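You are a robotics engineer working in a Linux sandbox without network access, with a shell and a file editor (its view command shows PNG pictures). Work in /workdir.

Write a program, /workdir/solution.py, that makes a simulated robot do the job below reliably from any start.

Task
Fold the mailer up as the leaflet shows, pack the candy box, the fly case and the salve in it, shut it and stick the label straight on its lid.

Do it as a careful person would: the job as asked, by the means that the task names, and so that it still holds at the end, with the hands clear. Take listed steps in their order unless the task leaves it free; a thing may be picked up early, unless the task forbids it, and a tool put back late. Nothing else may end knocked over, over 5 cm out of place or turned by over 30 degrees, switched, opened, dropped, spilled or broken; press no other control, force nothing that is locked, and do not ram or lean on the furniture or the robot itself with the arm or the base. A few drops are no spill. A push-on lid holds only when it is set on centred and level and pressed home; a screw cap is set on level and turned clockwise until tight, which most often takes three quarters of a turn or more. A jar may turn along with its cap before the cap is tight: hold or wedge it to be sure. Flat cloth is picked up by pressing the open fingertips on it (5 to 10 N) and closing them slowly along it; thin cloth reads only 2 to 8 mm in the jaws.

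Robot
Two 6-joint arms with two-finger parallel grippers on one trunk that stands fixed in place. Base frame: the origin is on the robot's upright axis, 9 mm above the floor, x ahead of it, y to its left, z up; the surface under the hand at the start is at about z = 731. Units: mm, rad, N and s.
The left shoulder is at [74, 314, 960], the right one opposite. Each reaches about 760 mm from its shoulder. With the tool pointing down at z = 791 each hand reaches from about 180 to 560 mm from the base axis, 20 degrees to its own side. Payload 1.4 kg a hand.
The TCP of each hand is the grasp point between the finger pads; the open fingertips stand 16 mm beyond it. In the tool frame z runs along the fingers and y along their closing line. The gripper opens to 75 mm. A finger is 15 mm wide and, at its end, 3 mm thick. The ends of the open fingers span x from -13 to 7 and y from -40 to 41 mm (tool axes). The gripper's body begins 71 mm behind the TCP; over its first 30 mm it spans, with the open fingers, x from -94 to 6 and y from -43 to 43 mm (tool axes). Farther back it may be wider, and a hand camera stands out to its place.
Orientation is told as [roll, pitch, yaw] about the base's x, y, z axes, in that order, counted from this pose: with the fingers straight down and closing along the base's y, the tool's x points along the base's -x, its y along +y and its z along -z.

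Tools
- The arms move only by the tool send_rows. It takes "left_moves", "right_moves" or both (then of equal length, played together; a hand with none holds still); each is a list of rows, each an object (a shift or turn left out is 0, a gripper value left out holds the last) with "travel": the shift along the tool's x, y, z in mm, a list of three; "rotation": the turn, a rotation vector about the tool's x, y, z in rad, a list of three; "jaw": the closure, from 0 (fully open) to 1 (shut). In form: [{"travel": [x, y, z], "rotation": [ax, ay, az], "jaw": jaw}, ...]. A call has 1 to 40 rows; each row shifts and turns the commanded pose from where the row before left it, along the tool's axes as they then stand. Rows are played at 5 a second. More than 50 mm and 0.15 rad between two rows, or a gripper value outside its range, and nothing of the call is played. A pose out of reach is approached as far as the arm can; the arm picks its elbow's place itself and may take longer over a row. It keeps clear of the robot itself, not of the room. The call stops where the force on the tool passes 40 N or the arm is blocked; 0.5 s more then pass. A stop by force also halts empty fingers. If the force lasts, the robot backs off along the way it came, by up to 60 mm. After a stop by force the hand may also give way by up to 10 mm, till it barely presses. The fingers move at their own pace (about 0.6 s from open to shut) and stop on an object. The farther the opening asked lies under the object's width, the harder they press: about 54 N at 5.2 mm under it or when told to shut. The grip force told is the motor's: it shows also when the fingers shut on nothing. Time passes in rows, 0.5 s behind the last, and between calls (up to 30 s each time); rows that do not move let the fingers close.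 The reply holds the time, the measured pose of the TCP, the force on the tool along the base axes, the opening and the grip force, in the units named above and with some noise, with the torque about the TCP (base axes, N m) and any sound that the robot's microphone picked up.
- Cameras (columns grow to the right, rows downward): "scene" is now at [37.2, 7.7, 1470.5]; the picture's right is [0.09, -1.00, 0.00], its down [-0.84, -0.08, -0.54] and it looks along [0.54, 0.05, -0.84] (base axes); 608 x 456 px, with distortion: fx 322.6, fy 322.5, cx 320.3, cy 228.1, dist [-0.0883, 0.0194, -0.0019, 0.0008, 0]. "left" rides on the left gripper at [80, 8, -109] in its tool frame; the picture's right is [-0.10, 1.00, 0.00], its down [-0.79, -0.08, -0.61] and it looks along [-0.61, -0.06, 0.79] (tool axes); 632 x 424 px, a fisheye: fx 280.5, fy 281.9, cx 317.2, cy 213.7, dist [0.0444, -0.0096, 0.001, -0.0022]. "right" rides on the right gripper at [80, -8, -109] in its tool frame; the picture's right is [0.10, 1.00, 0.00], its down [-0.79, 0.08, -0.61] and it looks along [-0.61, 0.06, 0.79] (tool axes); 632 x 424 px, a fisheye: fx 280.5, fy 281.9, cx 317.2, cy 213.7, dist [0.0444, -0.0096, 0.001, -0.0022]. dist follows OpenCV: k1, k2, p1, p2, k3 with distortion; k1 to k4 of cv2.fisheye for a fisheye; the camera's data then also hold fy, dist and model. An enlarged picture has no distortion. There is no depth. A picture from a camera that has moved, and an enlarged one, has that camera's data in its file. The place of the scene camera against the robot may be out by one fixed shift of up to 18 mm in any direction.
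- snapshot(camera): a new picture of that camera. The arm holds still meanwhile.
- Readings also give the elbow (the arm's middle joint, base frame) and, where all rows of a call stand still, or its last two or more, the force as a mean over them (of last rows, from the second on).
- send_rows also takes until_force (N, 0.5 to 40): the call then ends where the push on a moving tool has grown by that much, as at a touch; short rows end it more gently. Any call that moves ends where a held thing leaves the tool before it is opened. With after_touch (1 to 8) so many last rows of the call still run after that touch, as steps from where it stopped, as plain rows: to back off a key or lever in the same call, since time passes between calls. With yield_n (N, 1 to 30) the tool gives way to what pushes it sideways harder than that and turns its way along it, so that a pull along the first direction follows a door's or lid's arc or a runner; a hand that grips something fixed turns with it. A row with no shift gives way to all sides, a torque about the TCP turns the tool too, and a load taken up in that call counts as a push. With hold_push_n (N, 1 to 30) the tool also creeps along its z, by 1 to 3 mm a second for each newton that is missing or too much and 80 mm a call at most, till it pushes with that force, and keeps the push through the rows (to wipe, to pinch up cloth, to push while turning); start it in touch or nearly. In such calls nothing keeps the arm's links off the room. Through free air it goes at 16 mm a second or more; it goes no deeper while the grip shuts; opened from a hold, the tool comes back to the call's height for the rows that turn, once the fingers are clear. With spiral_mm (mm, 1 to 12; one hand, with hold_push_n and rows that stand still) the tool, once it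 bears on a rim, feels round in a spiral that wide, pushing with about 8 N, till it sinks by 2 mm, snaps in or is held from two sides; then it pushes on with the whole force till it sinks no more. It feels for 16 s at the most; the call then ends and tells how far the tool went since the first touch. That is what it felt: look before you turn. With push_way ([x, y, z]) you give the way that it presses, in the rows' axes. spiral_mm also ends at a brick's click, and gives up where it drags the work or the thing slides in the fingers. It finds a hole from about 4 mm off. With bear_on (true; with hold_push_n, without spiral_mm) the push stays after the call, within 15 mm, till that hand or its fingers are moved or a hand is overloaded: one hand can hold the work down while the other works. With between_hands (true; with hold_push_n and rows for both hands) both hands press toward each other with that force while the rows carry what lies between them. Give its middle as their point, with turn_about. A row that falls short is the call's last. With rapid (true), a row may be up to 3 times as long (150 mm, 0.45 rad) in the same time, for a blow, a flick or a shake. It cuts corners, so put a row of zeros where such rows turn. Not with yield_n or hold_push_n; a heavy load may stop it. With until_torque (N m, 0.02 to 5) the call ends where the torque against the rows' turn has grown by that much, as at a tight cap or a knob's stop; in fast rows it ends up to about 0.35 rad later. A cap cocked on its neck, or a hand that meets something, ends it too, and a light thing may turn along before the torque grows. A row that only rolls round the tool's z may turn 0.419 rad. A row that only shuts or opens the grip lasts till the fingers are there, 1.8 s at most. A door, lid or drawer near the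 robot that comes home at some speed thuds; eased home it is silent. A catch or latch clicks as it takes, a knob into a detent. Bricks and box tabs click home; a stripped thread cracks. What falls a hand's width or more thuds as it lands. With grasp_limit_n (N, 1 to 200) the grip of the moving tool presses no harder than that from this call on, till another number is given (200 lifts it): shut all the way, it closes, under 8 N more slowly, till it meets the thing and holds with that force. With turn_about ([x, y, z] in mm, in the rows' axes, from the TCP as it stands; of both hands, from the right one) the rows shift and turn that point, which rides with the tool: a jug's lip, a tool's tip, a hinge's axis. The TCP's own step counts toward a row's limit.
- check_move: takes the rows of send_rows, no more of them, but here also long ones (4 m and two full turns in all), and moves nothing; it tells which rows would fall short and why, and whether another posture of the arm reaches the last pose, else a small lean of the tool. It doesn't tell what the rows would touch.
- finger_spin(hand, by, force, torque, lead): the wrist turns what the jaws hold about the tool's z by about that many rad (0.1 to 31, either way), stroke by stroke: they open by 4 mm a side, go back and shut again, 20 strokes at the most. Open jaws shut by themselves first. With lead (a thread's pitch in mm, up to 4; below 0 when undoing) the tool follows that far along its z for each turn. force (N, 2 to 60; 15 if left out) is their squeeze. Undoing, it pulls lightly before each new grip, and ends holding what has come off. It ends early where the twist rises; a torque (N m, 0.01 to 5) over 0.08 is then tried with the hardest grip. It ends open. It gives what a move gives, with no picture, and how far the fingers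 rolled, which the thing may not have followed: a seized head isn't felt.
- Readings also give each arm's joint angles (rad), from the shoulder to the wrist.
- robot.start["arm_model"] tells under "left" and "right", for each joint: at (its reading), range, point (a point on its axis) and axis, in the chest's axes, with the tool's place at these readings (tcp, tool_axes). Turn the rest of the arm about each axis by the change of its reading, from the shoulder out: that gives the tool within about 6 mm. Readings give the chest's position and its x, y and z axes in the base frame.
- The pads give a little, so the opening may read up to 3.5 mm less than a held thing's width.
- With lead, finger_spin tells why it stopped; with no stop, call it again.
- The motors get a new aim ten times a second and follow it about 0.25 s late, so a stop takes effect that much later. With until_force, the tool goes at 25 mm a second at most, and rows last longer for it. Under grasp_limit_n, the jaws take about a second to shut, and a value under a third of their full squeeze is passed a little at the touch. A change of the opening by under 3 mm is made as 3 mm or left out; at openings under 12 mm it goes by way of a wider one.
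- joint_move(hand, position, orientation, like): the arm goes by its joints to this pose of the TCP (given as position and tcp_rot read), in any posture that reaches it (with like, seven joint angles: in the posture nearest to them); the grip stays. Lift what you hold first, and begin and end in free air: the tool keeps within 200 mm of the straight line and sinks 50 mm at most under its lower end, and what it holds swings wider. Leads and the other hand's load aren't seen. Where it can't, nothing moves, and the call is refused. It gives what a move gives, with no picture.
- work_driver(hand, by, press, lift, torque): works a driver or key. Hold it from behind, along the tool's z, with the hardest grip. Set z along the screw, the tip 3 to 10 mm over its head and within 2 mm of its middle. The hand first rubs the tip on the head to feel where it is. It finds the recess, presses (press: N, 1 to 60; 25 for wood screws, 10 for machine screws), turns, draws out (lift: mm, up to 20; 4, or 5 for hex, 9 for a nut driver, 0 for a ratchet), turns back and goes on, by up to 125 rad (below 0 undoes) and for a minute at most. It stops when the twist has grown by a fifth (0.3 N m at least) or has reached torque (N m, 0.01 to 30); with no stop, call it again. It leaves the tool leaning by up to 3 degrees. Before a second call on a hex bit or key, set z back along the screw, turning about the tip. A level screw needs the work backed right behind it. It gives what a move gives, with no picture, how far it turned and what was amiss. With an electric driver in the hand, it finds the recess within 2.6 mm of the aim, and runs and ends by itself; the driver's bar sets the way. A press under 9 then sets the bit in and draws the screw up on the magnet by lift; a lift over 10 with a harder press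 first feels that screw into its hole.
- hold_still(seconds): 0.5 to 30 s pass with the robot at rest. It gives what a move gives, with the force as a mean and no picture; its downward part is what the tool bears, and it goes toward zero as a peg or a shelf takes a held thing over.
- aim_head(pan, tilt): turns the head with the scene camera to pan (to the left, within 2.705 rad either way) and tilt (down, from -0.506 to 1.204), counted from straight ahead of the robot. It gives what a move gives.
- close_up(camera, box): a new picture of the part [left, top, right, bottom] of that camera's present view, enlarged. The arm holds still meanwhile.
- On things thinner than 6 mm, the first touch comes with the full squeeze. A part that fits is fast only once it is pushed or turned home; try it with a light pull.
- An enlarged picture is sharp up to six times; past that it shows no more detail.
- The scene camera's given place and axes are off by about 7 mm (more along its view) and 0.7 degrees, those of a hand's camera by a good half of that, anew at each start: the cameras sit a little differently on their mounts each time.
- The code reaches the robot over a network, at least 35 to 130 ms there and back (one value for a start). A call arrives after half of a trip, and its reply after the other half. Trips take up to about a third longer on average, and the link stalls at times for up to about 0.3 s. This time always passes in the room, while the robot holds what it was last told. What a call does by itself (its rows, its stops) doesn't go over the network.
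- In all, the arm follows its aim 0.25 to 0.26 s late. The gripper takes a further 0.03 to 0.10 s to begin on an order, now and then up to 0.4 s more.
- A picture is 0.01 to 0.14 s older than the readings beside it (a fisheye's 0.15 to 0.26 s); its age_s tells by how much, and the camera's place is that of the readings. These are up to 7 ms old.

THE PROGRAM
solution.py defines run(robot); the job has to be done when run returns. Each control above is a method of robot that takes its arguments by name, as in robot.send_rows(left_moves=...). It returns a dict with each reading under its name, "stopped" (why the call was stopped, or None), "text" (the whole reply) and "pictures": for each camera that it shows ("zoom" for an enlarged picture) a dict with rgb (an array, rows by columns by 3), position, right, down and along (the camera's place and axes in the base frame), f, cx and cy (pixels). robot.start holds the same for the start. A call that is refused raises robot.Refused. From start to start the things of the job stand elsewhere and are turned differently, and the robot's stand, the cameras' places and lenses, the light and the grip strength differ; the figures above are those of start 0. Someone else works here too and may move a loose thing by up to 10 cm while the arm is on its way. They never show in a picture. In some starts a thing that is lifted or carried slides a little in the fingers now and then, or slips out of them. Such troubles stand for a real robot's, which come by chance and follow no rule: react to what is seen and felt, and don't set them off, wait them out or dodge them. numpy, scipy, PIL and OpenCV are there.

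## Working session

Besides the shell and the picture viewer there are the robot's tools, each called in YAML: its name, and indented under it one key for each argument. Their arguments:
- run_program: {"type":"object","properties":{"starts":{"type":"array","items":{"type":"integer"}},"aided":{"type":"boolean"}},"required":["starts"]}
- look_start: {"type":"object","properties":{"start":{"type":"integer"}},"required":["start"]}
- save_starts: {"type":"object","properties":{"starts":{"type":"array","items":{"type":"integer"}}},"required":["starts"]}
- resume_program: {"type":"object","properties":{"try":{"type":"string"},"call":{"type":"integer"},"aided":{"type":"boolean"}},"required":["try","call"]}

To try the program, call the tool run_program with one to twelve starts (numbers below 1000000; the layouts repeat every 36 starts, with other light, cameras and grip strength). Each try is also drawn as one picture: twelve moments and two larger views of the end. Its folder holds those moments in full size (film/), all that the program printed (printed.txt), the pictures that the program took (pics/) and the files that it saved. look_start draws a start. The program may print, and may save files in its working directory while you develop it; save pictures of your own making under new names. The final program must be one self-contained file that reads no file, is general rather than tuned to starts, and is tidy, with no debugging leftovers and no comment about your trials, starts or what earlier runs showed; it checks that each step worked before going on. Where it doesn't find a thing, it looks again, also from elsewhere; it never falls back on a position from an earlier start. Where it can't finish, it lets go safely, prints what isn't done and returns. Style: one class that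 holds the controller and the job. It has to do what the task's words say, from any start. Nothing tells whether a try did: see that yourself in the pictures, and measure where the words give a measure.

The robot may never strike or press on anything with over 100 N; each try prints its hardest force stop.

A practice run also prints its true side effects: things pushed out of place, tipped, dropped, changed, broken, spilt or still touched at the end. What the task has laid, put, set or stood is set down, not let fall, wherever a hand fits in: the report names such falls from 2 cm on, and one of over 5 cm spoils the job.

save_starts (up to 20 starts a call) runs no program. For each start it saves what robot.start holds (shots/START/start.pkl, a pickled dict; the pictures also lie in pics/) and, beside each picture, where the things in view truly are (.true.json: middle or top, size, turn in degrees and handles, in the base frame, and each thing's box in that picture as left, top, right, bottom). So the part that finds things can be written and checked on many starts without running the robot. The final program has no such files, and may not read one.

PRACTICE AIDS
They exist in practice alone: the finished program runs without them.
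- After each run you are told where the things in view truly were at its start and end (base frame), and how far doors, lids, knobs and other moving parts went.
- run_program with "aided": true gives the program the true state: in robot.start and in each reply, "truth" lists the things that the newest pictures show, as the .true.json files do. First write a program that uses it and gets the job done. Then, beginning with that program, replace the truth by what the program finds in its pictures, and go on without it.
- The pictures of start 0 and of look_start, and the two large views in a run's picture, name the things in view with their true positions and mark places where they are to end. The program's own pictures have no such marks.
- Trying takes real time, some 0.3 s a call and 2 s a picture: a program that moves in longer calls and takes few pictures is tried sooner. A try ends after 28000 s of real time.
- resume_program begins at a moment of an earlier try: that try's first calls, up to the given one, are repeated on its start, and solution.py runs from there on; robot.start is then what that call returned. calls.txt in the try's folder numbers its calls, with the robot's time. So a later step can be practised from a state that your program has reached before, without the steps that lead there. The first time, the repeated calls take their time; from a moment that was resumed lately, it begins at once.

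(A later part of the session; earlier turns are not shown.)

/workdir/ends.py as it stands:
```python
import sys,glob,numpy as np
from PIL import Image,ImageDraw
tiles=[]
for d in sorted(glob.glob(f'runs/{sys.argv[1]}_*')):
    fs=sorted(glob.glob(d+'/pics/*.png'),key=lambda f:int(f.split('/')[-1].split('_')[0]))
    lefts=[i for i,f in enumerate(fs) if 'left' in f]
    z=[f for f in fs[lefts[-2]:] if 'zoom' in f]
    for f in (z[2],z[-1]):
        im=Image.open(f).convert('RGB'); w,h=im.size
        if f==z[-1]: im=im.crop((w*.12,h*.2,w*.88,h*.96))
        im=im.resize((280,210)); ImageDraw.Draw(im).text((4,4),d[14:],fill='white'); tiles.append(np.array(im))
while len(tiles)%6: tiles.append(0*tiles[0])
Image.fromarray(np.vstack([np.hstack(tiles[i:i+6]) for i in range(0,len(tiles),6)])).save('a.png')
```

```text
truly, at the end (base frame, mm): mailer middle [439.0, 29.0, 733.0], turned -90.0 degrees; label middle [438.0, 9.0, 790.0], turned -89.0 degrees; label feeder middle [483.0, -424.0, 769.0], turned -90.0 degrees; mailer left wall top middle [438.0, 119.0, 791.0], turned to 85.1 degrees (shut 90.0, open 0.0); mailer left front ear middle [409.0, 119.0, 761.0], turned to 89.4 degrees (shut 90.0, open 0.0); mailer left outer wall middle [438.0, 123.0, 762.0], turned to 89.5 degrees (shut 90.0, open 0.0); mailer left inner wall middle [438.0, 116.0, 764.0], turned to 94.2 degrees (shut 90.0, open 0.0); mailer left lid wing middle [440.0, 109.0, 768.0], turned to 96.1 degrees (shut 90.0, open 0.0)
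truly, parts that move: mailer left front ear turns from 90 (shut) to 0 (open) degrees: -0 at the start, -27.9 to 156.2 on the way, 89.4 at the end; mailer front wall turns from 90 (shut) to 0 (open) degrees: 0 at the start, 0 to 146.9 on the way, 89.3 at the end; mailer left outer wall turns from 90 (shut) to 0 (open) degrees: -0 at the start, -0 to 90.5 on the way, 89.5 at the end; mailer left wall top turns from 90 (shut) to 0 (open) degrees: -0 at the start, -1.1 to 96.8 on the way, 85.1 at the end; mailer left inner wall turns from 90 (shut) to 0 (open) degrees: -0 at the start, -0 to 136.5 on the way, 94.2 at the end; mailer right front ear turns from 90 (shut) to 0 (open) degrees: -0 at the start, -27.9 to 163.3 on the way, 89.4 at the end; mailer left back ear turns from 90 (shut) to 0 (open) degrees: 0 at the start, -16.8 to 159 on the way, 89.5 at the end; mailer back wall turns from 90 (shut) to 0 (open) degrees: -0 at the start, -2.2 to 150.7 on the way, 91.2 at the end
The mailer is folded, packed, shut and labelled.

start 1457: the program ran to its end; ended at 1339 s after 872 calls; force stops 0; side effects: none; picture: runs/125_start1457/film.png
truly, at the start (base frame, mm): mailer middle [477.0, -100.0, 735.0], turned -93.0 degrees; candy box middle [456.0, 235.0, 742.0], turned -80.0 degrees; mailer inside top [481.0, -100.0, 737.0], turned -93.0 degrees; fly case middle [526.0, 382.0, 742.0], turned -32.0 degrees; salve middle [362.0, 114.0, 742.0], turned 2.0 degrees; label middle [469.0, -368.0, 809.0], turned -125.0 degrees; label feeder middle [506.0, -394.0, 771.0], turned -125.0 degrees; mailer right inner wall middle [467.0, -286.0, 735.0], turned to -0.0 degrees (shut 90.0, open 0.0); mailer right wall top middle [469.0, -255.0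, 735.0], turned to -0.0 degrees (shut 90.0, open 0.0); mailer right front ear middle [392.0, -208.0, 735.0], turned to -0.0 degrees (shut 90.0, open 0.0); mailer right outer wall middle [471.0, -222.0, 735.0], turned to -0.0 degrees (shut 90.0, open 0.0); mailer right back ear middle [550.0, -216.0, 735.0], turned to 0.0 degrees (shut 90.0, open 0.0)
truly, at the end (base frame, mm): mailer middle [436.0, 40.0, 735.0], turned -89.0 degrees; label middle [438.0, 18.0, 793.0], turned -90.0 degrees; label feeder middle [506.0, -394.0, 771.0], turned -125.0 degrees; mailer left wall top middle [435.0, 130.0, 794.0], turned to 83.6 degrees (shut 90.0, open 0.0); mailer left front ear middle [406.0, 130.0, 763.0], turned to 89.4 degrees (shut 90.0, open 0.0); mailer left outer wall middle [435.0, 134.0, 764.0], turned to 89.6 degrees (shut 90.0, open 0.0); mailer left inner wall middle [435.0, 127.0, 766.0], turned to 95.7 degrees (shut 90.0, open 0.0); mailer left lid wing middle [437.0, 121.0, 770.0], turned to 94.3 degrees (shut 90.0, open 0.0)
truly, parts that move: mailer right inner wall turns from 90 (shut) to 0 (open) degrees: -0 at the start, -0.1 to 135.1 on the way, 91.8 at the end; mailer right wall top turns from 90 (shut) to 0 (open) degrees: -0 at the start, -1.1 to 93.4 on the way, 87.5 at the end; mailer right front ear turns from 90 (shut) to 0 (open) degrees: -0 at the start, -51.6 to 160.7 on the way, 89.4 at the end; mailer right outer wall turns from 90 (shut) to 0 (open) degrees: -0 at the start, -0 to 90.5 on the way, 89.5 at the end; mailer right back ear turns from 90 (shut) to 0 (open) degrees: 0 at the start, -36.5 to 152.2 on the way, 89.5 at the end; mailer front wall turns from 90 (shut) to 0 (open) degrees: 0 at the start, 0 to 153 on the way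, 89.3 at the end; mailer left front ear turns from 90 (shut) to 0 (open) degrees: -0 at the start, -51.6 to 154.7 on the way, 89.4 at the end; mailer left outer wall turns from 90 (shut) to 0 (open) degrees: -0 at the start, -0 to 90.5 on the way, 89.6 at the end
The mailer is folded, packed, shut and labelled.

start 1458: the program ran to its end; ended at 1503 s after 861 calls; force stops 1, the hardest at 40 N; side effects: none; picture: runs/125_start1458/film.png
truly, at the start (base frame, mm): mailer middle [539.0, -32.0, 747.0], turned 137.0 degrees; candy box middle [462.0, 242.0, 754.0], turned 107.0 degrees; mailer inside top [536.0, -35.0, 749.0], turned 137.0 degrees; fly case middle [342.0, 308.0, 754.0], turned 84.0 degrees; salve middle [438.0, 392.0, 754.0], turned -99.0 degrees; label middle [260.0, -344.0, 821.0], turned -90.0 degrees; mailer right lid wing middle [355.0, -78.0, 747.0], turned to 0.0 degrees (shut 90.0, open 0.0); mailer tuck flap middle [378.0, -203.0, 747.0], turned to -0.0 degrees (shut 90.0, open 0.0); mailer lid middle [430.0, -149.0, 747.0], turned to -0.0 degrees (shut 90.0, open 0.0); mailer right back ear middle [403.0, -13.0, 747.0], turned to 0.0 degrees (shut 90.0, open 0.0); mailer back wall middle [484.0, -91.0, 747.0], turned to -0.0 degrees (shut 90.0, open 0.0); mailer right outer wall middle [450.0, 52.0, 747.0], turned to -0.0 degrees (shut 90.0, open 0.0); mailer right wall top middle [426.0, 74.0, 747.0], turned to -0.0 degrees (shut 90.0, open 0.0); label feeder middle [305.0, -344.0, 783.0], turned -90.0 degrees; mailer right inner wall middle [403.0, 95.0, 747.0], turned to -0.0 degrees (shut 90.0, open 0.0); mailer left lid wing middle [505.0, -219.0, 747.0], turned to 0.0 degrees (shut 90.0, open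 0.0)
truly, at the end (base frame, mm): mailer middle [446.0, 53.0, 747.0], turned -94.0 degrees; label middle [444.0, 29.0, 805.0], turned -96.0 degrees; label feeder middle [308.0, -338.0, 783.0], turned -95.0 degrees; mailer left wall top middle [452.0, 143.0, 806.0], turned to 84.0 degrees (shut 90.0, open 0.0); mailer left front ear middle [423.0, 145.0, 775.0], turned to 89.4 degrees (shut 90.0, open 0.0); mailer left outer wall middle [452.0, 146.0, 777.0], turned to 89.5 degrees (shut 90.0, open 0.0); mailer left inner wall middle [452.0, 139.0, 778.0], turned to 95.3 degrees (shut 90.0, open 0.0); mailer left lid wing middle [453.0, 132.0, 782.0], turned to 97.2 degrees (shut 90.0, open 0.0); mailer front wall middle [394.0, 57.0, 776.0], turned to 89.3 degrees (shut 90.0, open 0.0); mailer tuck flap middle [397.0, 56.0, 775.0], turned to 88.0 degrees (shut 90.0, open 0.0); mailer lid middle [446.0, 53.0, 803.0], turned to 91.5 degrees (shut 90.0, open 0.0)
truly, parts that move: mailer right lid wing turns from 90 (shut) to 0 (open) degrees: 0 at the start, -11.8 to 160.9 on the way, 94.7 at the end; mailer tuck flap turns from 90 (shut) to 0 (open) degrees: -0 at the start, -0.5 to 112.8 on the way, 88 at the end; mailer lid turns from 90 (shut) to 0 (open) degrees: -0 at the start, -4.6 to 91.5 on the way, 91.5 at the end; mailer right back ear turns from 90 (shut) to 0 (open) degrees: 0 at the start, -39.6 to 153.6 on the way, 89.5 at the end; mailer back wall turns from 90 (shut) to 0 (open) degrees: -0 at the start, -0.1 to 151.1 on the way, 91.2 at the end; mailer right outer wall turns from 90 (shut) to 0 (open) degrees: -0 at the start, -0 to 90.5 on the way, 89.5 at the end; mailer right wall top turns from 90 (shut) to 0 (open) degrees: -0 at the start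, -0 to 92.6 on the way, 87.3 at the end; mailer right inner wall turns from 90 (shut) to 0 (open) degrees: -0 at the start, -0 to 133.9 on the way, 91.9 at the end
The mailer is folded, packed, shut and labelled.

start 1459: the program ran to its end; ended at 1437 s after 914 calls; force stops 0; side effects: none; picture: runs/125_start1459/film.png
truly, at the start (base frame, mm): mailer middle [394.0, -104.0, 747.0], turned -121.0 degrees; candy box middle [559.0, 244.0, 754.0], turned -108.0 degrees; mailer inside top [398.0, -106.0, 748.0], turned -121.0 degrees; fly case middle [441.0, 296.0, 754.0], turned 109.0 degrees; salve middle [482.0, 156.0, 754.0], turned -123.0 degrees; label middle [467.0, -404.0, 820.0], turned -126.0 degrees; mailer right outer wall middle [331.0, -209.0, 747.0], turned to -0.0 degrees (shut 90.0, open 0.0); mailer right wall top middle [314.0, -236.0, 747.0], turned to -0.0 degrees (shut 90.0, open 0.0); mailer right back ear middle [403.0, -241.0, 747.0], turned to 0.0 degrees (shut 90.0, open 0.0); mailer right front ear middle [268.0, -159.0, 747.0], turned to -0.0 degrees (shut 90.0, open 0.0); mailer right inner wall middle [297.0, -263.0, 747.0], turned to -0.0 degrees (shut 90.0, open 0.0); mailer back wall middle [463.0, -146.0, 747.0], turned to -0.0 degrees (shut 90.0, open 0.0); mailer front wall middle [326.0, -62.0, 747.0], turned to 0.0 degrees (shut 90.0, open 0.0); mailer right lid wing middle [477.0, -275.0, 747.0], turned to 0.0 degrees (shut 90.0, open 0.0); mailer lid middle [530.0, -187.0, 747.0], turned to -0.0 degrees (shut 90.0, open 0.0); mailer left outer wall middle [458.0, 1.0, 747.0], turned to -0.0 degrees (shut 90.0, open 0.0)
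truly, at the end (base frame, mm): mailer middle [445.0, 33.0, 747.0], turned -93.0 degrees; label middle [446.0, 11.0, 804.0], turned -93.0 degrees; label feeder middle [504.0, -431.0, 783.0], turned -126.0 degrees; mailer left wall top middle [450.0, 123.0, 805.0], turned to 83.4 degrees (shut 90.0, open 0.0); mailer left front ear middle [420.0, 124.0, 775.0], turned to 89.4 degrees (shut 90.0, open 0.0); mailer left outer wall middle [450.0, 126.0, 776.0], turned to 89.6 degrees (shut 90.0, open 0.0); mailer left inner wall middle [449.0, 119.0, 777.0], turned to 95.8 degrees (shut 90.0, open 0.0); mailer left lid wing middle [450.0, 113.0, 781.0], turned to 94.9 degrees (shut 90.0, open 0.0); mailer right wall top middle [440.0, -57.0, 805.0], turned to 87.3 degrees (shut 90.0, open 0.0); mailer right front ear middle [411.0, -56.0, 775.0], turned to 89.4 degrees (shut 90.0, open 0.0)
truly, parts that move: mailer right outer wall turns from 90 (shut) to 0 (open) degrees: -0 at the start, -0 to 90.5 on the way, 89.5 at the end; mailer right wall top turns from 90 (shut) to 0 (open) degrees: -0 at the start, -0.7 to 95.9 on the way, 87.3 at the end; mailer right back ear turns from 90 (shut) to 0 (open) degrees: 0 at the start, -35 to 151.5 on the way, 89.5 at the end; mailer right front ear turns from 90 (shut) to 0 (open) degrees: -0 at the start, -30.5 to 164 on the way, 89.4 at the end; mailer right inner wall turns from 90 (shut) to 0 (open) degrees: -0 at the start, -0.1 to 137.3 on the way, 91.9 at the end; mailer back wall turns from 90 (shut) to 0 (open) degrees: -0 at the start, -0 to 150 on the way, 91.2 at the end; mailer front wall turns from 90 (shut) to 0 (open) degrees: 0 at the start, 0 to 147.5 on the way, 89.3 at the end; mailer right lid wing turns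 from 90 (shut) to 0 (open) degrees: 0 at the start, -13.9 to 162.4 on the way, 95.3 at the end
The mailer is folded, packed, shut and labelled.

start 1460: the program ran to its end; ended at 1468 s after 913 calls; force stops 0; side effects: none; picture: runs/125_start1460/film.png
truly, at the start (base frame, mm): mailer middle [445.0, 122.0, 748.0], turned 171.0 degrees; candy box middle [382.0, 320.0, 755.0], turned 157.0 degrees; mailer inside top [444.0, 118.0, 750.0], turned 171.0 degrees; fly case middle [289.0, 389.0, 755.0], turned -84.0 degrees; salve middle [212.0, 439.0, 755.0], turned -88.0 degrees; label middle [371.0, -239.0, 822.0], turned -77.0 degrees; label feeder middle [416.0, -229.0, 784.0], turned -77.0 degrees; mailer right front ear middle [345.0, 217.0, 748.0], turned to -0.0 degrees (shut 90.0, open 0.0); mailer right inner wall middle [260.0, 150.0, 748.0], turned to -0.0 degrees (shut 90.0, open 0.0); mailer right wall top middle [291.0, 146.0, 748.0], turned to -0.0 degrees (shut 90.0, open 0.0); mailer right outer wall middle [323.0, 141.0, 748.0], turned to -0.0 degrees (shut 90.0, open 0.0); mailer front wall middle [457.0, 202.0, 748.0], turned to 0.0 degrees (shut 90.0, open 0.0); mailer right back ear middle [322.0, 61.0, 748.0], turned to 0.0 degrees (shut 90.0, open 0.0); mailer tuck flap middle [409.0, -110.0, 748.0], turned to -0.0 degrees (shut 90.0, open 0.0); mailer leaflet middle [544.0, 514.0, 879.0], turned -83.0 degrees; mailer back wall middle [432.0, 42.0, 748.0], turned to -0.0 degrees (shut 90.0, open 0.0)
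truly, at the end (base frame, mm): mailer middle [410.0, 116.0, 748.0], turned -92.0 degrees; label middle [407.0, 92.0, 805.0], turned -91.0 degrees; mailer left wall top middle [414.0, 206.0, 807.0], turned to 78.8 degrees (shut 90.0, open 0.0); mailer left front ear middle [384.0, 207.0, 776.0], turned to 89.5 degrees (shut 90.0, open 0.0); label feeder middle [416.0, -229.0, 784.0], turned -77.0 degrees; mailer left outer wall middle [414.0, 209.0, 777.0], turned to 89.6 degrees (shut 90.0, open 0.0); mailer left inner wall middle [414.0, 202.0, 779.0], turned to 100.4 degrees (shut 90.0, open 0.0); mailer left lid wing middle [414.0, 196.0, 783.0], turned to 95.2 degrees (shut 90.0, open 0.0); mailer leaflet middle [541.0, 518.0, 879.0], turned -84.0 degrees; mailer front wall middle [358.0, 118.0, 777.0], turned to 89.3 degrees (shut 90.0, open 0.0); mailer tuck flap middle [361.0, 118.0, 776.0], turned to 88.0 degrees (shut 90.0, open 0.0); mailer lid middle [410.0, 116.0, 804.0], turned to 91.5 degrees (shut 90.0, open 0.0); mailer back wall middle [461.0, 114.0, 777.0], turned to 91.2 degrees (shut 90.0, open 0.0)
truly, parts that move: mailer right front ear turns from 90 (shut) to 0 (open) degrees: -0 at the start, -38 to 162.4 on the way, 89.4 at the end; mailer right inner wall turns from 90 (shut) to 0 (open) degrees: -0 at the start, -0 to 137.2 on the way, 91.2 at the end; mailer right wall top turns from 90 (shut) to 0 (open) degrees: -0 at the start, -0.4 to 95.3 on the way, 88.1 at the end; mailer right outer wall turns from 90 (shut) to 0 (open) degrees: -0 at the start, -0 to 90.5 on the way, 89.5 at the end; mailer front wall turns from 90 (shut) to 0 (open) degrees: 0 at the start, 0 to 149.4 on the way, 89.3 at the end; mailer right back ear turns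 from 90 (shut) to 0 (open) degrees: 0 at the start, -32.8 to 153.5 on the way, 89.5 at the end; mailer tuck flap turns from 90 (shut) to 0 (open) degrees: -0 at the start, -0.2 to 107.7 on the way, 88 at the end; mailer back wall turns from 90 (shut) to 0 (open) degrees: -0 at the start, -0.1 to 149.5 on the way, 91.2 at the end
The mailer is folded, packed, shut and labelled.

start 1461: the program ran to its end; ended at 1301 s after 837 calls; force stops 0; side effects: none; picture: runs/125_start1461/film.png
truly, at the start (base frame, mm): mailer middle [489.0, -39.0, 751.0], turned -84.0 degrees; candy box middle [390.0, 359.0, 758.0], turned 100.0 degrees; mailer inside top [493.0, -39.0, 752.0], turned -84.0 degrees; fly case middle [488.0, 316.0, 758.0], turned 59.0 degrees; salve middle [400.0, 233.0, 758.0], turned 55.0 degrees; label middle [658.0, -233.0, 824.0], turned -116.0 degrees; mailer right front ear middle [423.0, -160.0, 751.0], turned to -0.0 degrees (shut 90.0, open 0.0); mailer right inner wall middle [510.0, -224.0, 751.0], turned to -0.0 degrees (shut 90.0, open 0.0); mailer right wall top middle [507.0, -193.0, 751.0], turned to -0.0 degrees (shut 90.0, open 0.0); mailer right outer wall middle [503.0, -161.0, 751.0], turned to -0.0 degrees (shut 90.0, open 0.0)
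truly, at the end (base frame, mm): mailer middle [437.0, 47.0, 751.0], turned -93.0 degrees; label middle [439.0, 22.0, 808.0], turned -93.0 degrees; mailer left wall top middle [443.0, 137.0, 809.0], turned to 85.2 degrees (shut 90.0, open 0.0); mailer left front ear middle [413.0, 138.0, 779.0], turned to 89.4 degrees (shut 90.0, open 0.0); mailer left outer wall middle [443.0, 140.0, 780.0], turned to 89.5 degrees (shut 90.0, open 0.0); mailer left inner wall middle [442.0, 133.0, 781.0], turned to 94.0 degrees (shut 90.0, open 0.0); mailer left lid wing middle [443.0, 126.0, 785.0], turned to 97.4 degrees (shut 90.0, open 0.0); mailer front wall middle [385.0, 50.0, 779.0], turned to 89.3 degrees (shut 90.0, open 0.0); mailer tuck flap middle [388.0, 50.0, 779.0], turned to 88.1 degrees (shut 90.0, open 0.0); mailer lid middle [438.0, 47.0, 806.0], turned to 91.5 degrees (shut 90.0, open 0.0)
truly, parts that move: mailer right front ear turns from 90 (shut) to 0 (open) degrees: -0 at the start, -38.7 to 163.7 on the way, 89.4 at the end; mailer right inner wall turns from 90 (shut) to 0 (open) degrees: -0 at the start, -0 to 134.8 on the way, 90.8 at the end; mailer right wall top turns from 90 (shut) to 0 (open) degrees: -0 at the start, -0 to 93.3 on the way, 88.4 at the end; mailer right outer wall turns from 90 (shut) to 0 (open) degrees: -0 at the start, -0 to 90.5 on the way, 89.5 at the end; mailer left inner wall turns from 90 (shut) to 0 (open) degrees: -0 at the start, -0 to 136.5 on the way, 94 at the end; mailer left wall top turns from 90 (shut) to 0 (open) degrees: -0 at the start, -0.3 to 93.3 on the way, 85.2 at the end; mailer left front ear turns from 90 (shut) to 0 (open) degrees: -0 at the start, -38.7 to 151.3 on the way, 89.4 at the end; mailer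 front wall turns from 90 (shut) to 0 (open) degrees: 0 at the start, 0 to 149.6 on the way, 89.3 at the end
The mailer is folded, packed, shut and labelled.
```

```bash
cd /workdir && python3 ends.py 125
```

```text
(no output)
```

View /workdir/a.png

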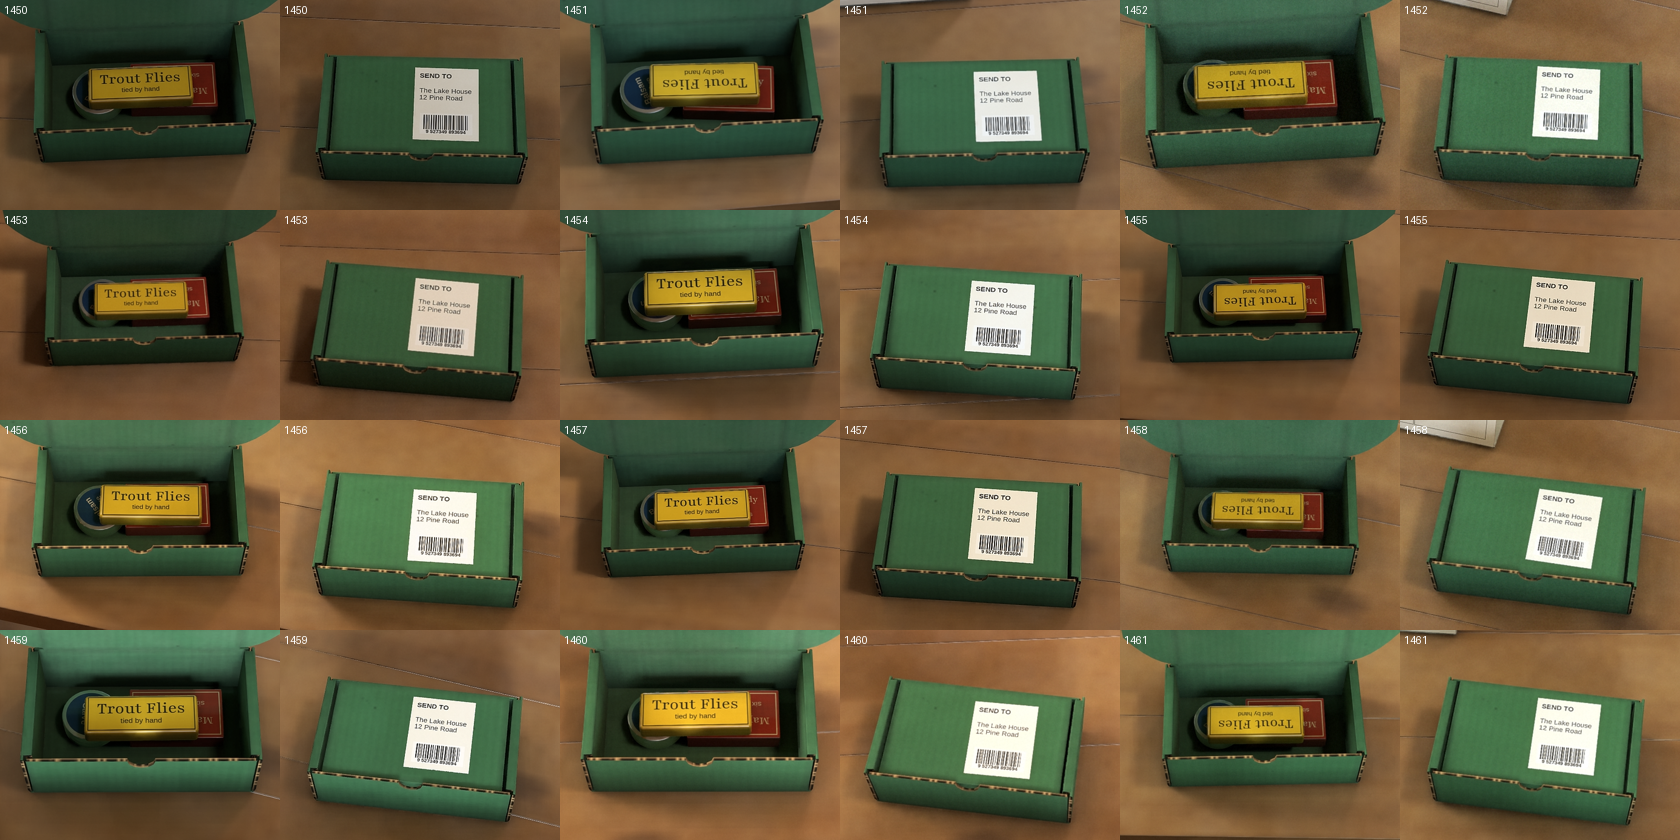

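run_program:
  starts: [1464,1465,1466,1467,1468,1469,1470,1471,1472,1473,1474,1475]

```text
start 1464: the program ran to its end; ended at 1386 s after 861 calls; force stops 0; side effects: none; picture: runs/126_start1464/film.png
truly, at the start (base frame, mm): mailer middle [486.0, -141.0, 751.0], turned 122.0 degrees; candy box middle [474.0, 316.0, 758.0], turned 177.0 degrees; mailer inside top [483.0, -144.0, 752.0], turned 122.0 degrees; fly case middle [572.0, 164.0, 758.0], turned -65.0 degrees; salve middle [572.0, 287.0, 758.0], turned 165.0 degrees; label middle [425.0, -437.0, 824.0], turned -78.0 degrees; mailer right inner wall middle [389.0, 17.0, 751.0], turned to -0.0 degrees (shut 90.0, open 0.0); mailer right wall top middle [405.0, -10.0, 751.0], turned to -0.0 degrees (shut 90.0, open 0.0); label feeder middle [470.0, -428.0, 787.0], turned -78.0 degrees; mailer right outer wall middle [422.0, -37.0, 751.0], turned to -0.0 degrees (shut 90.0, open 0.0); mailer tuck flap middle [286.0, -264.0, 751.0], turned to -0.0 degrees (shut 90.0, open 0.0); mailer right back ear middle [360.0, -87.0, 751.0], turned to 0.0 degrees (shut 90.0, open 0.0); mailer left lid wing middle [404.0, -313.0, 751.0], turned to 0.0 degrees (shut 90.0, open 0.0); mailer right front ear middle [495.0, -4.0, 751.0], turned to -0.0 degrees (shut 90.0, open 0.0); mailer right lid wing middle [296.0, -137.0, 751.0], turned to 0.0 degrees (shut 90.0, open 0.0); mailer lid middle [350.0, -225.0, 751.0], turned to -0.0 degrees (shut 90.0, open 0.0)
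truly, at the end (base frame, mm): mailer middle [438.0, 34.0, 751.0], turned -90.0 degrees; label middle [436.0, 13.0, 808.0], turned -90.0 degrees; label feeder middle [470.0, -428.0, 787.0], turned -78.0 degrees; mailer left wall top middle [438.0, 125.0, 809.0], turned to 80.8 degrees (shut 90.0, open 0.0); mailer left front ear middle [409.0, 125.0, 778.0], turned to 89.4 degrees (shut 90.0, open 0.0); mailer left outer wall middle [438.0, 128.0, 780.0], turned to 89.6 degrees (shut 90.0, open 0.0); mailer left inner wall middle [438.0, 121.0, 782.0], turned to 98.4 degrees (shut 90.0, open 0.0); mailer left lid wing middle [439.0, 115.0, 785.0], turned to 94.8 degrees (shut 90.0, open 0.0); mailer right wall top middle [437.0, -56.0, 809.0], turned to 87.3 degrees (shut 90.0, open 0.0); mailer right front ear middle [408.0, -56.0, 778.0], turned to 89.4 degrees (shut 90.0, open 0.0); mailer right outer wall middle [437.0, -59.0, 780.0], turned to 89.5 degrees (shut 90.0, open 0.0); mailer front wall middle [386.0, 35.0, 779.0], turned to 89.3 degrees (shut 90.0, open 0.0)
truly, parts that move: mailer right inner wall turns from 90 (shut) to 0 (open) degrees: -0 at the start, -0.3 to 135.9 on the way, 92 at the end; mailer right wall top turns from 90 (shut) to 0 (open) degrees: -0 at the start, -0.2 to 93.6 on the way, 87.3 at the end; mailer right outer wall turns from 90 (shut) to 0 (open) degrees: -0 at the start, -0 to 90.5 on the way, 89.5 at the end; mailer tuck flap turns from 90 (shut) to 0 (open) degrees: -0 at the start, -0 to 116.4 on the way, 88.1 at the end; mailer right back ear turns from 90 (shut) to 0 (open) degrees: 0 at the start, -35.1 to 165 on the way, 89.5 at the end; mailer left lid wing turns from 90 (shut) to 0 (open) degrees: 0 at the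 start, -1.1 to 161.3 on the way, 94.8 at the end; mailer right front ear turns from 90 (shut) to 0 (open) degrees: -0 at the start, -58.6 to 158.1 on the way, 89.4 at the end; mailer right lid wing turns from 90 (shut) to 0 (open) degrees: 0 at the start, -12.3 to 167.3 on the way, 98.2 at the end
The mailer is folded, packed, shut and labelled.

start 1465: the program ran to its end; ended at 1408 s after 867 calls; force stops 0; side effects: none; picture: runs/126_start1465/film.png
truly, at the start (base frame, mm): mailer middle [448.0, 85.0, 741.0], turned -117.0 degrees; candy box middle [541.0, 368.0, 748.0], turned -60.0 degrees; mailer inside top [451.0, 84.0, 743.0], turned -117.0 degrees; fly case middle [396.0, 387.0, 748.0], turned 99.0 degrees; salve middle [386.0, 269.0, 748.0], turned -102.0 degrees; label middle [534.0, -305.0, 815.0], turned -87.0 degrees; mailer right front ear middle [326.0, 21.0, 741.0], turned to -0.0 degrees (shut 90.0, open 0.0); mailer right inner wall middle [363.0, -81.0, 741.0], turned to -0.0 degrees (shut 90.0, open 0.0); mailer right wall top middle [377.0, -53.0, 741.0], turned to -0.0 degrees (shut 90.0, open 0.0); mailer right outer wall middle [392.0, -24.0, 741.0], turned to -0.0 degrees (shut 90.0, open 0.0); mailer left front ear middle [428.0, 221.0, 741.0], turned to -0.0 degrees (shut 90.0, open 0.0); mailer front wall middle [376.0, 122.0, 741.0], turned to 0.0 degrees (shut 90.0, open 0.0); mailer right back ear middle [467.0, -51.0, 741.0], turned to 0.0 degrees (shut 90.0, open 0.0); mailer left outer wall middle [503.0, 195.0, 741.0], turned to -0.0 degrees (shut 90.0, open 0.0); mailer left wall top middle [518.0, 223.0, 741.0], turned to -0.0 degrees (shut 90.0, open 0.0); mailer left inner wall middle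 [532.0, 251.0, 741.0], turned to -0.0 degrees (shut 90.0, open 0.0)
truly, at the end (base frame, mm): mailer middle [429.0, 70.0, 741.0], turned -92.0 degrees; label middle [428.0, 48.0, 799.0], turned -92.0 degrees; mailer left wall top middle [432.0, 160.0, 800.0], turned to 85.1 degrees (shut 90.0, open 0.0); mailer left front ear middle [403.0, 161.0, 769.0], turned to 89.4 degrees (shut 90.0, open 0.0); mailer left outer wall middle [432.0, 163.0, 770.0], turned to 89.5 degrees (shut 90.0, open 0.0); mailer left inner wall middle [432.0, 156.0, 772.0], turned to 94.2 degrees (shut 90.0, open 0.0); mailer left lid wing middle [433.0, 149.0, 776.0], turned to 97.5 degrees (shut 90.0, open 0.0); label feeder middle [580.0, -303.0, 777.0], turned -87.0 degrees; mailer front wall middle [378.0, 71.0, 770.0], turned to 89.3 degrees (shut 90.0, open 0.0); mailer tuck flap middle [381.0, 71.0, 769.0], turned to 88.1 degrees (shut 90.0, open 0.0); mailer lid middle [430.0, 70.0, 797.0], turned to 91.5 degrees (shut 90.0, open 0.0)
truly, parts that move: mailer right front ear turns from 90 (shut) to 0 (open) degrees: -0 at the start, -30.7 to 162.8 on the way, 89.4 at the end; mailer right inner wall turns from 90 (shut) to 0 (open) degrees: -0 at the start, -0 to 134 on the way, 92.8 at the end; mailer right wall top turns from 90 (shut) to 0 (open) degrees: -0 at the start, -0.6 to 93.7 on the way, 86.5 at the end; mailer right outer wall turns from 90 (shut) to 0 (open) degrees: -0 at the start, -0 to 90.5 on the way, 89.5 at the end; mailer left front ear turns from 90 (shut) to 0 (open) degrees: -0 at the start, -30.7 to 152.6 on the way, 89.4 at the end; mailer front wall turns from 90 (shut) to 0 (open) degrees: 0 at the start, 0 to 147.6 on the way, 89.3 at the end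; mailer right back ear turns from 90 (shut) to 0 (open) degrees: 0 at the start, -29.5 to 156.1 on the way, 89.5 at the end; mailer left outer wall turns from 90 (shut) to 0 (open) degrees: -0 at the start, -0 to 90.5 on the way, 89.5 at the end
The mailer is folded, packed, shut and labelled.

start 1466: the program ran to its end; ended at 1488 s after 873 calls; force stops 0; side effects: none; picture: runs/126_start1466/film.png
truly, at the start (base frame, mm): mailer middle [377.0, 163.0, 744.0], turned -93.0 degrees; candy box middle [338.0, 628.0, 751.0], turned 91.0 degrees; mailer inside top [381.0, 163.0, 746.0], turned -93.0 degrees; fly case middle [291.0, 487.0, 751.0], turned -102.0 degrees; salve middle [197.0, 473.0, 751.0], turned -144.0 degrees; label middle [434.0, -160.0, 818.0], turned -63.0 degrees; mailer right front ear middle [292.0, 55.0, 744.0], turned to -0.0 degrees (shut 90.0, open 0.0); mailer left front ear middle [304.0, 279.0, 744.0], turned to -0.0 degrees (shut 90.0, open 0.0); mailer right wall top middle [368.0, 8.0, 744.0], turned to -0.0 degrees (shut 90.0, open 0.0); mailer right outer wall middle [370.0, 41.0, 744.0], turned to -0.0 degrees (shut 90.0, open 0.0); mailer right inner wall middle [367.0, -23.0, 744.0], turned to -0.0 degrees (shut 90.0, open 0.0); mailer left outer wall middle [384.0, 285.0, 744.0], turned to -0.0 degrees (shut 90.0, open 0.0); mailer left wall top middle [385.0, 318.0, 744.0], turned to -0.0 degrees (shut 90.0, open 0.0); mailer left inner wall middle [387.0, 349.0, 744.0], turned to -0.0 degrees (shut 90.0, open 0.0); mailer front wall middle [297.0, 167.0, 744.0], turned to 0.0 degrees (shut 90.0, open 0.0); mailer right back ear middle [450.0, 46.0, 744.0], turned to 0.0 degrees (shut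 90.0, open 0.0)
truly, at the end (base frame, mm): mailer middle [402.0, 129.0, 744.0], turned -94.0 degrees; label middle [400.0, 105.0, 802.0], turned -93.0 degrees; mailer left wall top middle [408.0, 219.0, 803.0], turned to 80.9 degrees (shut 90.0, open 0.0); mailer left front ear middle [379.0, 221.0, 772.0], turned to 89.4 degrees (shut 90.0, open 0.0); mailer left outer wall middle [408.0, 222.0, 773.0], turned to 89.6 degrees (shut 90.0, open 0.0); mailer left inner wall middle [408.0, 215.0, 775.0], turned to 98.3 degrees (shut 90.0, open 0.0); mailer left lid wing middle [408.0, 209.0, 779.0], turned to 95.9 degrees (shut 90.0, open 0.0); mailer front wall middle [351.0, 132.0, 773.0], turned to 89.3 degrees (shut 90.0, open 0.0); mailer tuck flap middle [354.0, 132.0, 772.0], turned to 88.1 degrees (shut 90.0, open 0.0); mailer lid middle [403.0, 129.0, 800.0], turned to 91.5 degrees (shut 90.0, open 0.0); mailer leaflet middle [534.0, 611.0, 875.0], turned -81.0 degrees; label feeder middle [475.0, -139.0, 780.0], turned -63.0 degrees; mailer back wall middle [453.0, 126.0, 773.0], turned to 91.2 degrees (shut 90.0, open 0.0); mailer right wall top middle [397.0, 39.0, 802.0], turned to 87.9 degrees (shut 90.0, open 0.0); mailer right lid wing middle [398.0, 49.0, 779.0], turned to 95.5 degrees (shut 90.0, open 0.0); mailer right front ear middle [367.0, 41.0, 772.0], turned to 89.4 degrees (shut 90.0, open 0.0)
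truly, parts that move: mailer right front ear turns from 90 (shut) to 0 (open) degrees: -0 at the start, -27.5 to 162.3 on the way, 89.4 at the end; mailer left front ear turns from 90 (shut) to 0 (open) degrees: -0 at the start, -27.5 to 155.4 on the way, 89.4 at the end; mailer right wall top turns from 90 (shut) to 0 (open) degrees: -0 at the start, -0 to 98.2 on the way, 87.9 at the end; mailer right outer wall turns from 90 (shut) to 0 (open) degrees: -0 at the start, -0 to 90.5 on the way, 89.5 at the end; mailer right inner wall turns from 90 (shut) to 0 (open) degrees: -0 at the start, -5 to 129.6 on the way, 91.4 at the end; mailer left outer wall turns from 90 (shut) to 0 (open) degrees: -0 at the start, -0.1 to 90.5 on the way, 89.6 at the end; mailer left wall top turns from 90 (shut) to 0 (open) degrees: -0 at the start, -1.3 to 95.7 on the way, 80.9 at the end; mailer left inner wall turns from 90 (shut) to 0 (open) degrees: -0 at the start, -0 to 135.6 on the way, 98.3 at the end
The mailer is folded, packed, shut and labelled.

start 1467: the program ran to its end; ended at 1477 s after 927 calls; force stops 0; side effects: none; picture: runs/126_start1467/film.png
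truly, at the start (base frame, mm): mailer middle [401.0, -152.0, 750.0], turned -116.0 degrees; candy box middle [559.0, 110.0, 757.0], turned 72.0 degrees; mailer inside top [404.0, -154.0, 751.0], turned -116.0 degrees; fly case middle [350.0, 54.0, 757.0], turned -135.0 degrees; salve middle [420.0, 158.0, 757.0], turned 12.0 degrees; label middle [490.0, -433.0, 823.0], turned -78.0 degrees; mailer right front ear middle [280.0, -218.0, 750.0], turned to -0.0 degrees (shut 90.0, open 0.0); mailer left front ear middle [379.0, -16.0, 750.0], turned to -0.0 degrees (shut 90.0, open 0.0); mailer front wall middle [329.0, -117.0, 750.0], turned to 0.0 degrees (shut 90.0, open 0.0); mailer right outer wall middle [347.0, -262.0, 750.0], turned to -0.0 degrees (shut 90.0, open 0.0); mailer right wall top middle [333.0, -291.0, 750.0], turned to -0.0 degrees (shut 90.0, open 0.0); mailer left inner wall middle [483.0, 15.0, 750.0], turned to -0.0 degrees (shut 90.0, open 0.0); mailer left wall top middle [469.0, -13.0, 750.0], turned to -0.0 degrees (shut 90.0, open 0.0); mailer right inner wall middle [319.0, -319.0, 750.0], turned to -0.0 degrees (shut 90.0, open 0.0); mailer left outer wall middle [455.0, -42.0, 750.0], turned to -0.0 degrees (shut 90.0, open 0.0); mailer right back ear middle [422.0, -288.0, 750.0], turned to 0.0 degrees (shut 90.0, open 0.0)
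truly, at the end (base frame, mm): mailer middle [438.0, 27.0, 750.0], turned -87.0 degrees; label middle [443.0, 2.0, 807.0], turned -86.0 degrees; label feeder middle [535.0, -424.0, 786.0], turned -78.0 degrees; mailer left wall top middle [433.0, 117.0, 808.0], turned to 83.7 degrees (shut 90.0, open 0.0); mailer left front ear middle [404.0, 116.0, 777.0], turned to 89.4 degrees (shut 90.0, open 0.0); mailer left outer wall middle [433.0, 120.0, 779.0], turned to 89.5 degrees (shut 90.0, open 0.0); mailer left inner wall middle [434.0, 113.0, 780.0], turned to 95.5 degrees (shut 90.0, open 0.0); mailer left lid wing middle [435.0, 108.0, 784.0], turned to 92.6 degrees (shut 90.0, open 0.0); mailer right wall top middle [443.0, -63.0, 808.0], turned to 88.5 degrees (shut 90.0, open 0.0); mailer right front ear middle [414.0, -64.0, 777.0], turned to 89.4 degrees (shut 90.0, open 0.0); mailer right outer wall middle [443.0, -66.0, 779.0], turned to 89.5 degrees (shut 90.0, open 0.0)
truly, parts that move: mailer right front ear turns from 90 (shut) to 0 (open) degrees: -0 at the start, -27.9 to 164.4 on the way, 89.4 at the end; mailer left front ear turns from 90 (shut) to 0 (open) degrees: -0 at the start, -27.9 to 168.9 on the way, 89.4 at the end; mailer front wall turns from 90 (shut) to 0 (open) degrees: 0 at the start, -0.1 to 146.8 on the way, 89.3 at the end; mailer right outer wall turns from 90 (shut) to 0 (open) degrees: -0 at the start, -0 to 90.5 on the way, 89.5 at the end; mailer right wall top turns from 90 (shut) to 0 (open) degrees: -0 at the start, -0 to 93.6 on the way, 88.5 at the end; mailer left inner wall turns from 90 (shut) to 0 (open) degrees: -0 at the start, -0 to 134.5 on the way, 95.5 at the end; mailer left wall top turns from 90 (shut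) to 0 (open) degrees: -0 at the start, -0.1 to 94.1 on the way, 83.7 at the end; mailer right inner wall turns from 90 (shut) to 0 (open) degrees: -0 at the start, -0 to 133.9 on the way, 90.8 at the end
The mailer is folded, packed, shut and labelled.

start 1468: the program ran to its end; ended at 1610 s after 954 calls; force stops 0; side effects: none; picture: runs/126_start1468/film.png
truly, at the start (base frame, mm): mailer middle [503.0, 26.0, 747.0], turned 27.0 degrees; candy box middle [338.0, 345.0, 754.0], turned -98.0 degrees; mailer inside top [501.0, 30.0, 749.0], turned 27.0 degrees; fly case middle [410.0, 492.0, 754.0], turned 44.0 degrees; salve middle [227.0, 289.0, 754.0], turned -144.0 degrees; label middle [399.0, -206.0, 821.0], turned -120.0 degrees; label feeder middle [438.0, -229.0, 783.0], turned -120.0 degrees; mailer tuck flap middle [396.0, 235.0, 747.0], turned to -0.0 degrees (shut 90.0, open 0.0); mailer lid middle [430.0, 168.0, 747.0], turned to -0.0 degrees (shut 90.0, open 0.0); mailer left lid wing middle [338.0, 122.0, 747.0], turned to 0.0 degrees (shut 90.0, open 0.0); mailer right lid wing middle [522.0, 215.0, 747.0], turned to 0.0 degrees (shut 90.0, open 0.0); mailer back wall middle [466.0, 98.0, 747.0], turned to -0.0 degrees (shut 90.0, open 0.0); mailer left back ear middle [366.0, 45.0, 747.0], turned to 0.0 degrees (shut 90.0, open 0.0); mailer leaflet middle [593.0, 488.0, 878.0], turned -89.0 degrees; mailer left front ear middle [438.0, -95.0, 747.0], turned to -0.0 degrees (shut 90.0, open 0.0); mailer left inner wall middle [337.0, -59.0, 747.0], turned to -0.0 degrees (shut 90.0, open 0.0)
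truly, at the end (base frame, mm): mailer middle [411.0, 69.0, 747.0], turned -94.0 degrees; label middle [413.0, 48.0, 805.0], turned -94.0 degrees; label feeder middle [438.0, -229.0, 783.0], turned -120.0 degrees; mailer left wall top middle [418.0, 159.0, 806.0], turned to 78.4 degrees (shut 90.0, open 0.0); mailer left front ear middle [388.0, 161.0, 775.0], turned to 89.5 degrees (shut 90.0, open 0.0); mailer left outer wall middle [418.0, 162.0, 776.0], turned to 89.6 degrees (shut 90.0, open 0.0); mailer left inner wall middle [417.0, 155.0, 778.0], turned to 100.7 degrees (shut 90.0, open 0.0); mailer left lid wing middle [418.0, 148.0, 782.0], turned to 98.1 degrees (shut 90.0, open 0.0); mailer leaflet middle [593.0, 488.0, 878.0], turned -89.0 degrees; mailer front wall middle [360.0, 73.0, 776.0], turned to 89.3 degrees (shut 90.0, open 0.0); mailer tuck flap middle [363.0, 72.0, 775.0], turned to 88.1 degrees (shut 90.0, open 0.0); mailer lid middle [412.0, 69.0, 803.0], turned to 91.5 degrees (shut 90.0, open 0.0)
truly, parts that move: mailer tuck flap turns from 90 (shut) to 0 (open) degrees: -0 at the start, -0 to 114.9 on the way, 88.1 at the end; mailer lid turns from 90 (shut) to 0 (open) degrees: -0 at the start, -4.2 to 91.5 on the way, 91.5 at the end; mailer left lid wing turns from 90 (shut) to 0 (open) degrees: 0 at the start, -1.2 to 166.9 on the way, 98.1 at the end; mailer right lid wing turns from 90 (shut) to 0 (open) degrees: 0 at the start, -16 to 162.2 on the way, 95.5 at the end; mailer back wall turns from 90 (shut) to 0 (open) degrees: -0 at the start, -0.1 to 150.1 on the way, 91.2 at the end; mailer left back ear turns from 90 (shut) to 0 (open) degrees: 0 at the start, -16.2 to 153.5 on the way, 89.5 at the end; mailer left front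 ear turns from 90 (shut) to 0 (open) degrees: -0 at the start, -30.6 to 155.3 on the way, 89.5 at the end; mailer left inner wall turns from 90 (shut) to 0 (open) degrees: -0 at the start, -0 to 140 on the way, 100.7 at the end
The mailer is folded, packed, shut and labelled.

start 1469: the program ran to its end; ended at 1251 s after 789 calls; force stops 0; side effects: none; picture: runs/126_start1469/film.png
truly, at the start (base frame, mm): mailer middle [408.0, -18.0, 736.0], turned -73.0 degrees; candy box middle [336.0, 391.0, 743.0], turned 1.0 degrees; mailer inside top [412.0, -16.0, 737.0], turned -73.0 degrees; fly case middle [482.0, 298.0, 743.0], turned -116.0 degrees; salve middle [434.0, 437.0, 743.0], turned -89.0 degrees; label middle [574.0, -238.0, 810.0], turned -118.0 degrees; mailer left inner wall middle [354.0, 161.0, 736.0], turned to -0.0 degrees (shut 90.0, open 0.0); mailer left wall top middle [363.0, 131.0, 736.0], turned to -0.0 degrees (shut 90.0, open 0.0); mailer left outer wall middle [372.0, 100.0, 736.0], turned to -0.0 degrees (shut 90.0, open 0.0); mailer left front ear middle [300.0, 67.0, 736.0], turned to -0.0 degrees (shut 90.0, open 0.0); mailer left back ear middle [451.0, 113.0, 736.0], turned to 0.0 degrees (shut 90.0, open 0.0); mailer left lid wing middle [531.0, 128.0, 736.0], turned to 0.0 degrees (shut 90.0, open 0.0); mailer right inner wall middle [462.0, -196.0, 736.0], turned to -0.0 degrees (shut 90.0, open 0.0); label feeder middle [615.0, -260.0, 772.0], turned -118.0 degrees; mailer front wall middle [331.0, -41.0, 736.0], turned to 0.0 degrees (shut 90.0, open 0.0); mailer right wall top middle [453.0, -166.0, 736.0], turned to -0.0 degrees (shut 90.0, open 0.0)
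truly, at the end (base frame, mm): mailer middle [436.0, 44.0, 736.0], turned -89.0 degrees; label middle [436.0, 24.0, 793.0], turned -90.0 degrees; mailer left wall top middle [434.0, 134.0, 794.0], turned to 82.6 degrees (shut 90.0, open 0.0); mailer left front ear middle [405.0, 133.0, 764.0], turned to 89.4 degrees (shut 90.0, open 0.0); mailer left outer wall middle [434.0, 137.0, 765.0], turned to 89.6 degrees (shut 90.0, open 0.0); mailer left inner wall middle [434.0, 130.0, 767.0], turned to 96.6 degrees (shut 90.0, open 0.0); mailer left lid wing middle [436.0, 124.0, 771.0], turned to 95.4 degrees (shut 90.0, open 0.0); mailer leaflet middle [648.0, 451.0, 867.0], turned -84.0 degrees; mailer front wall middle [384.0, 43.0, 765.0], turned to 89.3 degrees (shut 90.0, open 0.0); mailer tuck flap middle [387.0, 43.0, 764.0], turned to 88.1 degrees (shut 90.0, open 0.0); mailer lid middle [436.0, 44.0, 792.0], turned to 91.5 degrees (shut 90.0, open 0.0)
truly, parts that move: mailer left inner wall turns from 90 (shut) to 0 (open) degrees: -0 at the start, -0 to 136.6 on the way, 96.6 at the end; mailer left wall top turns from 90 (shut) to 0 (open) degrees: -0 at the start, -1 to 94.7 on the way, 82.6 at the end; mailer left outer wall turns from 90 (shut) to 0 (open) degrees: -0 at the start, -0 to 90.5 on the way, 89.6 at the end; mailer left front ear turns from 90 (shut) to 0 (open) degrees: -0 at the start, -26.4 to 156.1 on the way, 89.4 at the end; mailer left back ear turns from 90 (shut) to 0 (open) degrees: 0 at the start, -17.5 to 155.6 on the way, 89.5 at the end; mailer left lid wing turns from 90 (shut) to 0 (open) degrees: 0 at the start, -1.7 to 162.4 on the way, 95.4 at the end; mailer right inner wall turns from 90 (shut) to 0 (open) degrees: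 -0 at the start, -0 to 135 on the way, 92.4 at the end; mailer front wall turns from 90 (shut) to 0 (open) degrees: 0 at the start, 0 to 145.8 on the way, 89.3 at the end
The mailer is folded, packed, shut and labelled.

start 1470: the program ran to its end; ended at 1457 s after 848 calls; force stops 0; side effects: none; picture: runs/126_start1470/film.png
truly, at the start (base frame, mm): mailer middle [360.0, -78.0, 741.0], turned -84.0 degrees; candy box middle [474.0, 203.0, 748.0], turned 11.0 degrees; mailer inside top [364.0, -77.0, 742.0], turned -84.0 degrees; fly case middle [490.0, 342.0, 748.0], turned -38.0 degrees; salve middle [271.0, 348.0, 748.0], turned 93.0 degrees; label middle [524.0, -293.0, 815.0], turned -61.0 degrees; mailer front wall middle [280.0, -86.0, 741.0], turned to 0.0 degrees (shut 90.0, open 0.0); mailer left front ear middle [269.0, 26.0, 741.0], turned to -0.0 degrees (shut 90.0, open 0.0); mailer left outer wall middle [347.0, 44.0, 741.0], turned to -0.0 degrees (shut 90.0, open 0.0); mailer right front ear middle [293.0, -198.0, 741.0], turned to -0.0 degrees (shut 90.0, open 0.0); mailer left wall top middle [344.0, 76.0, 741.0], turned to -0.0 degrees (shut 90.0, open 0.0); mailer back wall middle [440.0, -69.0, 741.0], turned to -0.0 degrees (shut 90.0, open 0.0); mailer right outer wall middle [373.0, -200.0, 741.0], turned to -0.0 degrees (shut 90.0, open 0.0); mailer left inner wall middle [340.0, 108.0, 741.0], turned to -0.0 degrees (shut 90.0, open 0.0); mailer left back ear middle [427.0, 42.0, 741.0], turned to 0.0 degrees (shut 90.0, open 0.0); mailer right wall top middle [376.0, -232.0, 741.0], turned to -0.0 degrees (shut 90.0, open 0.0)
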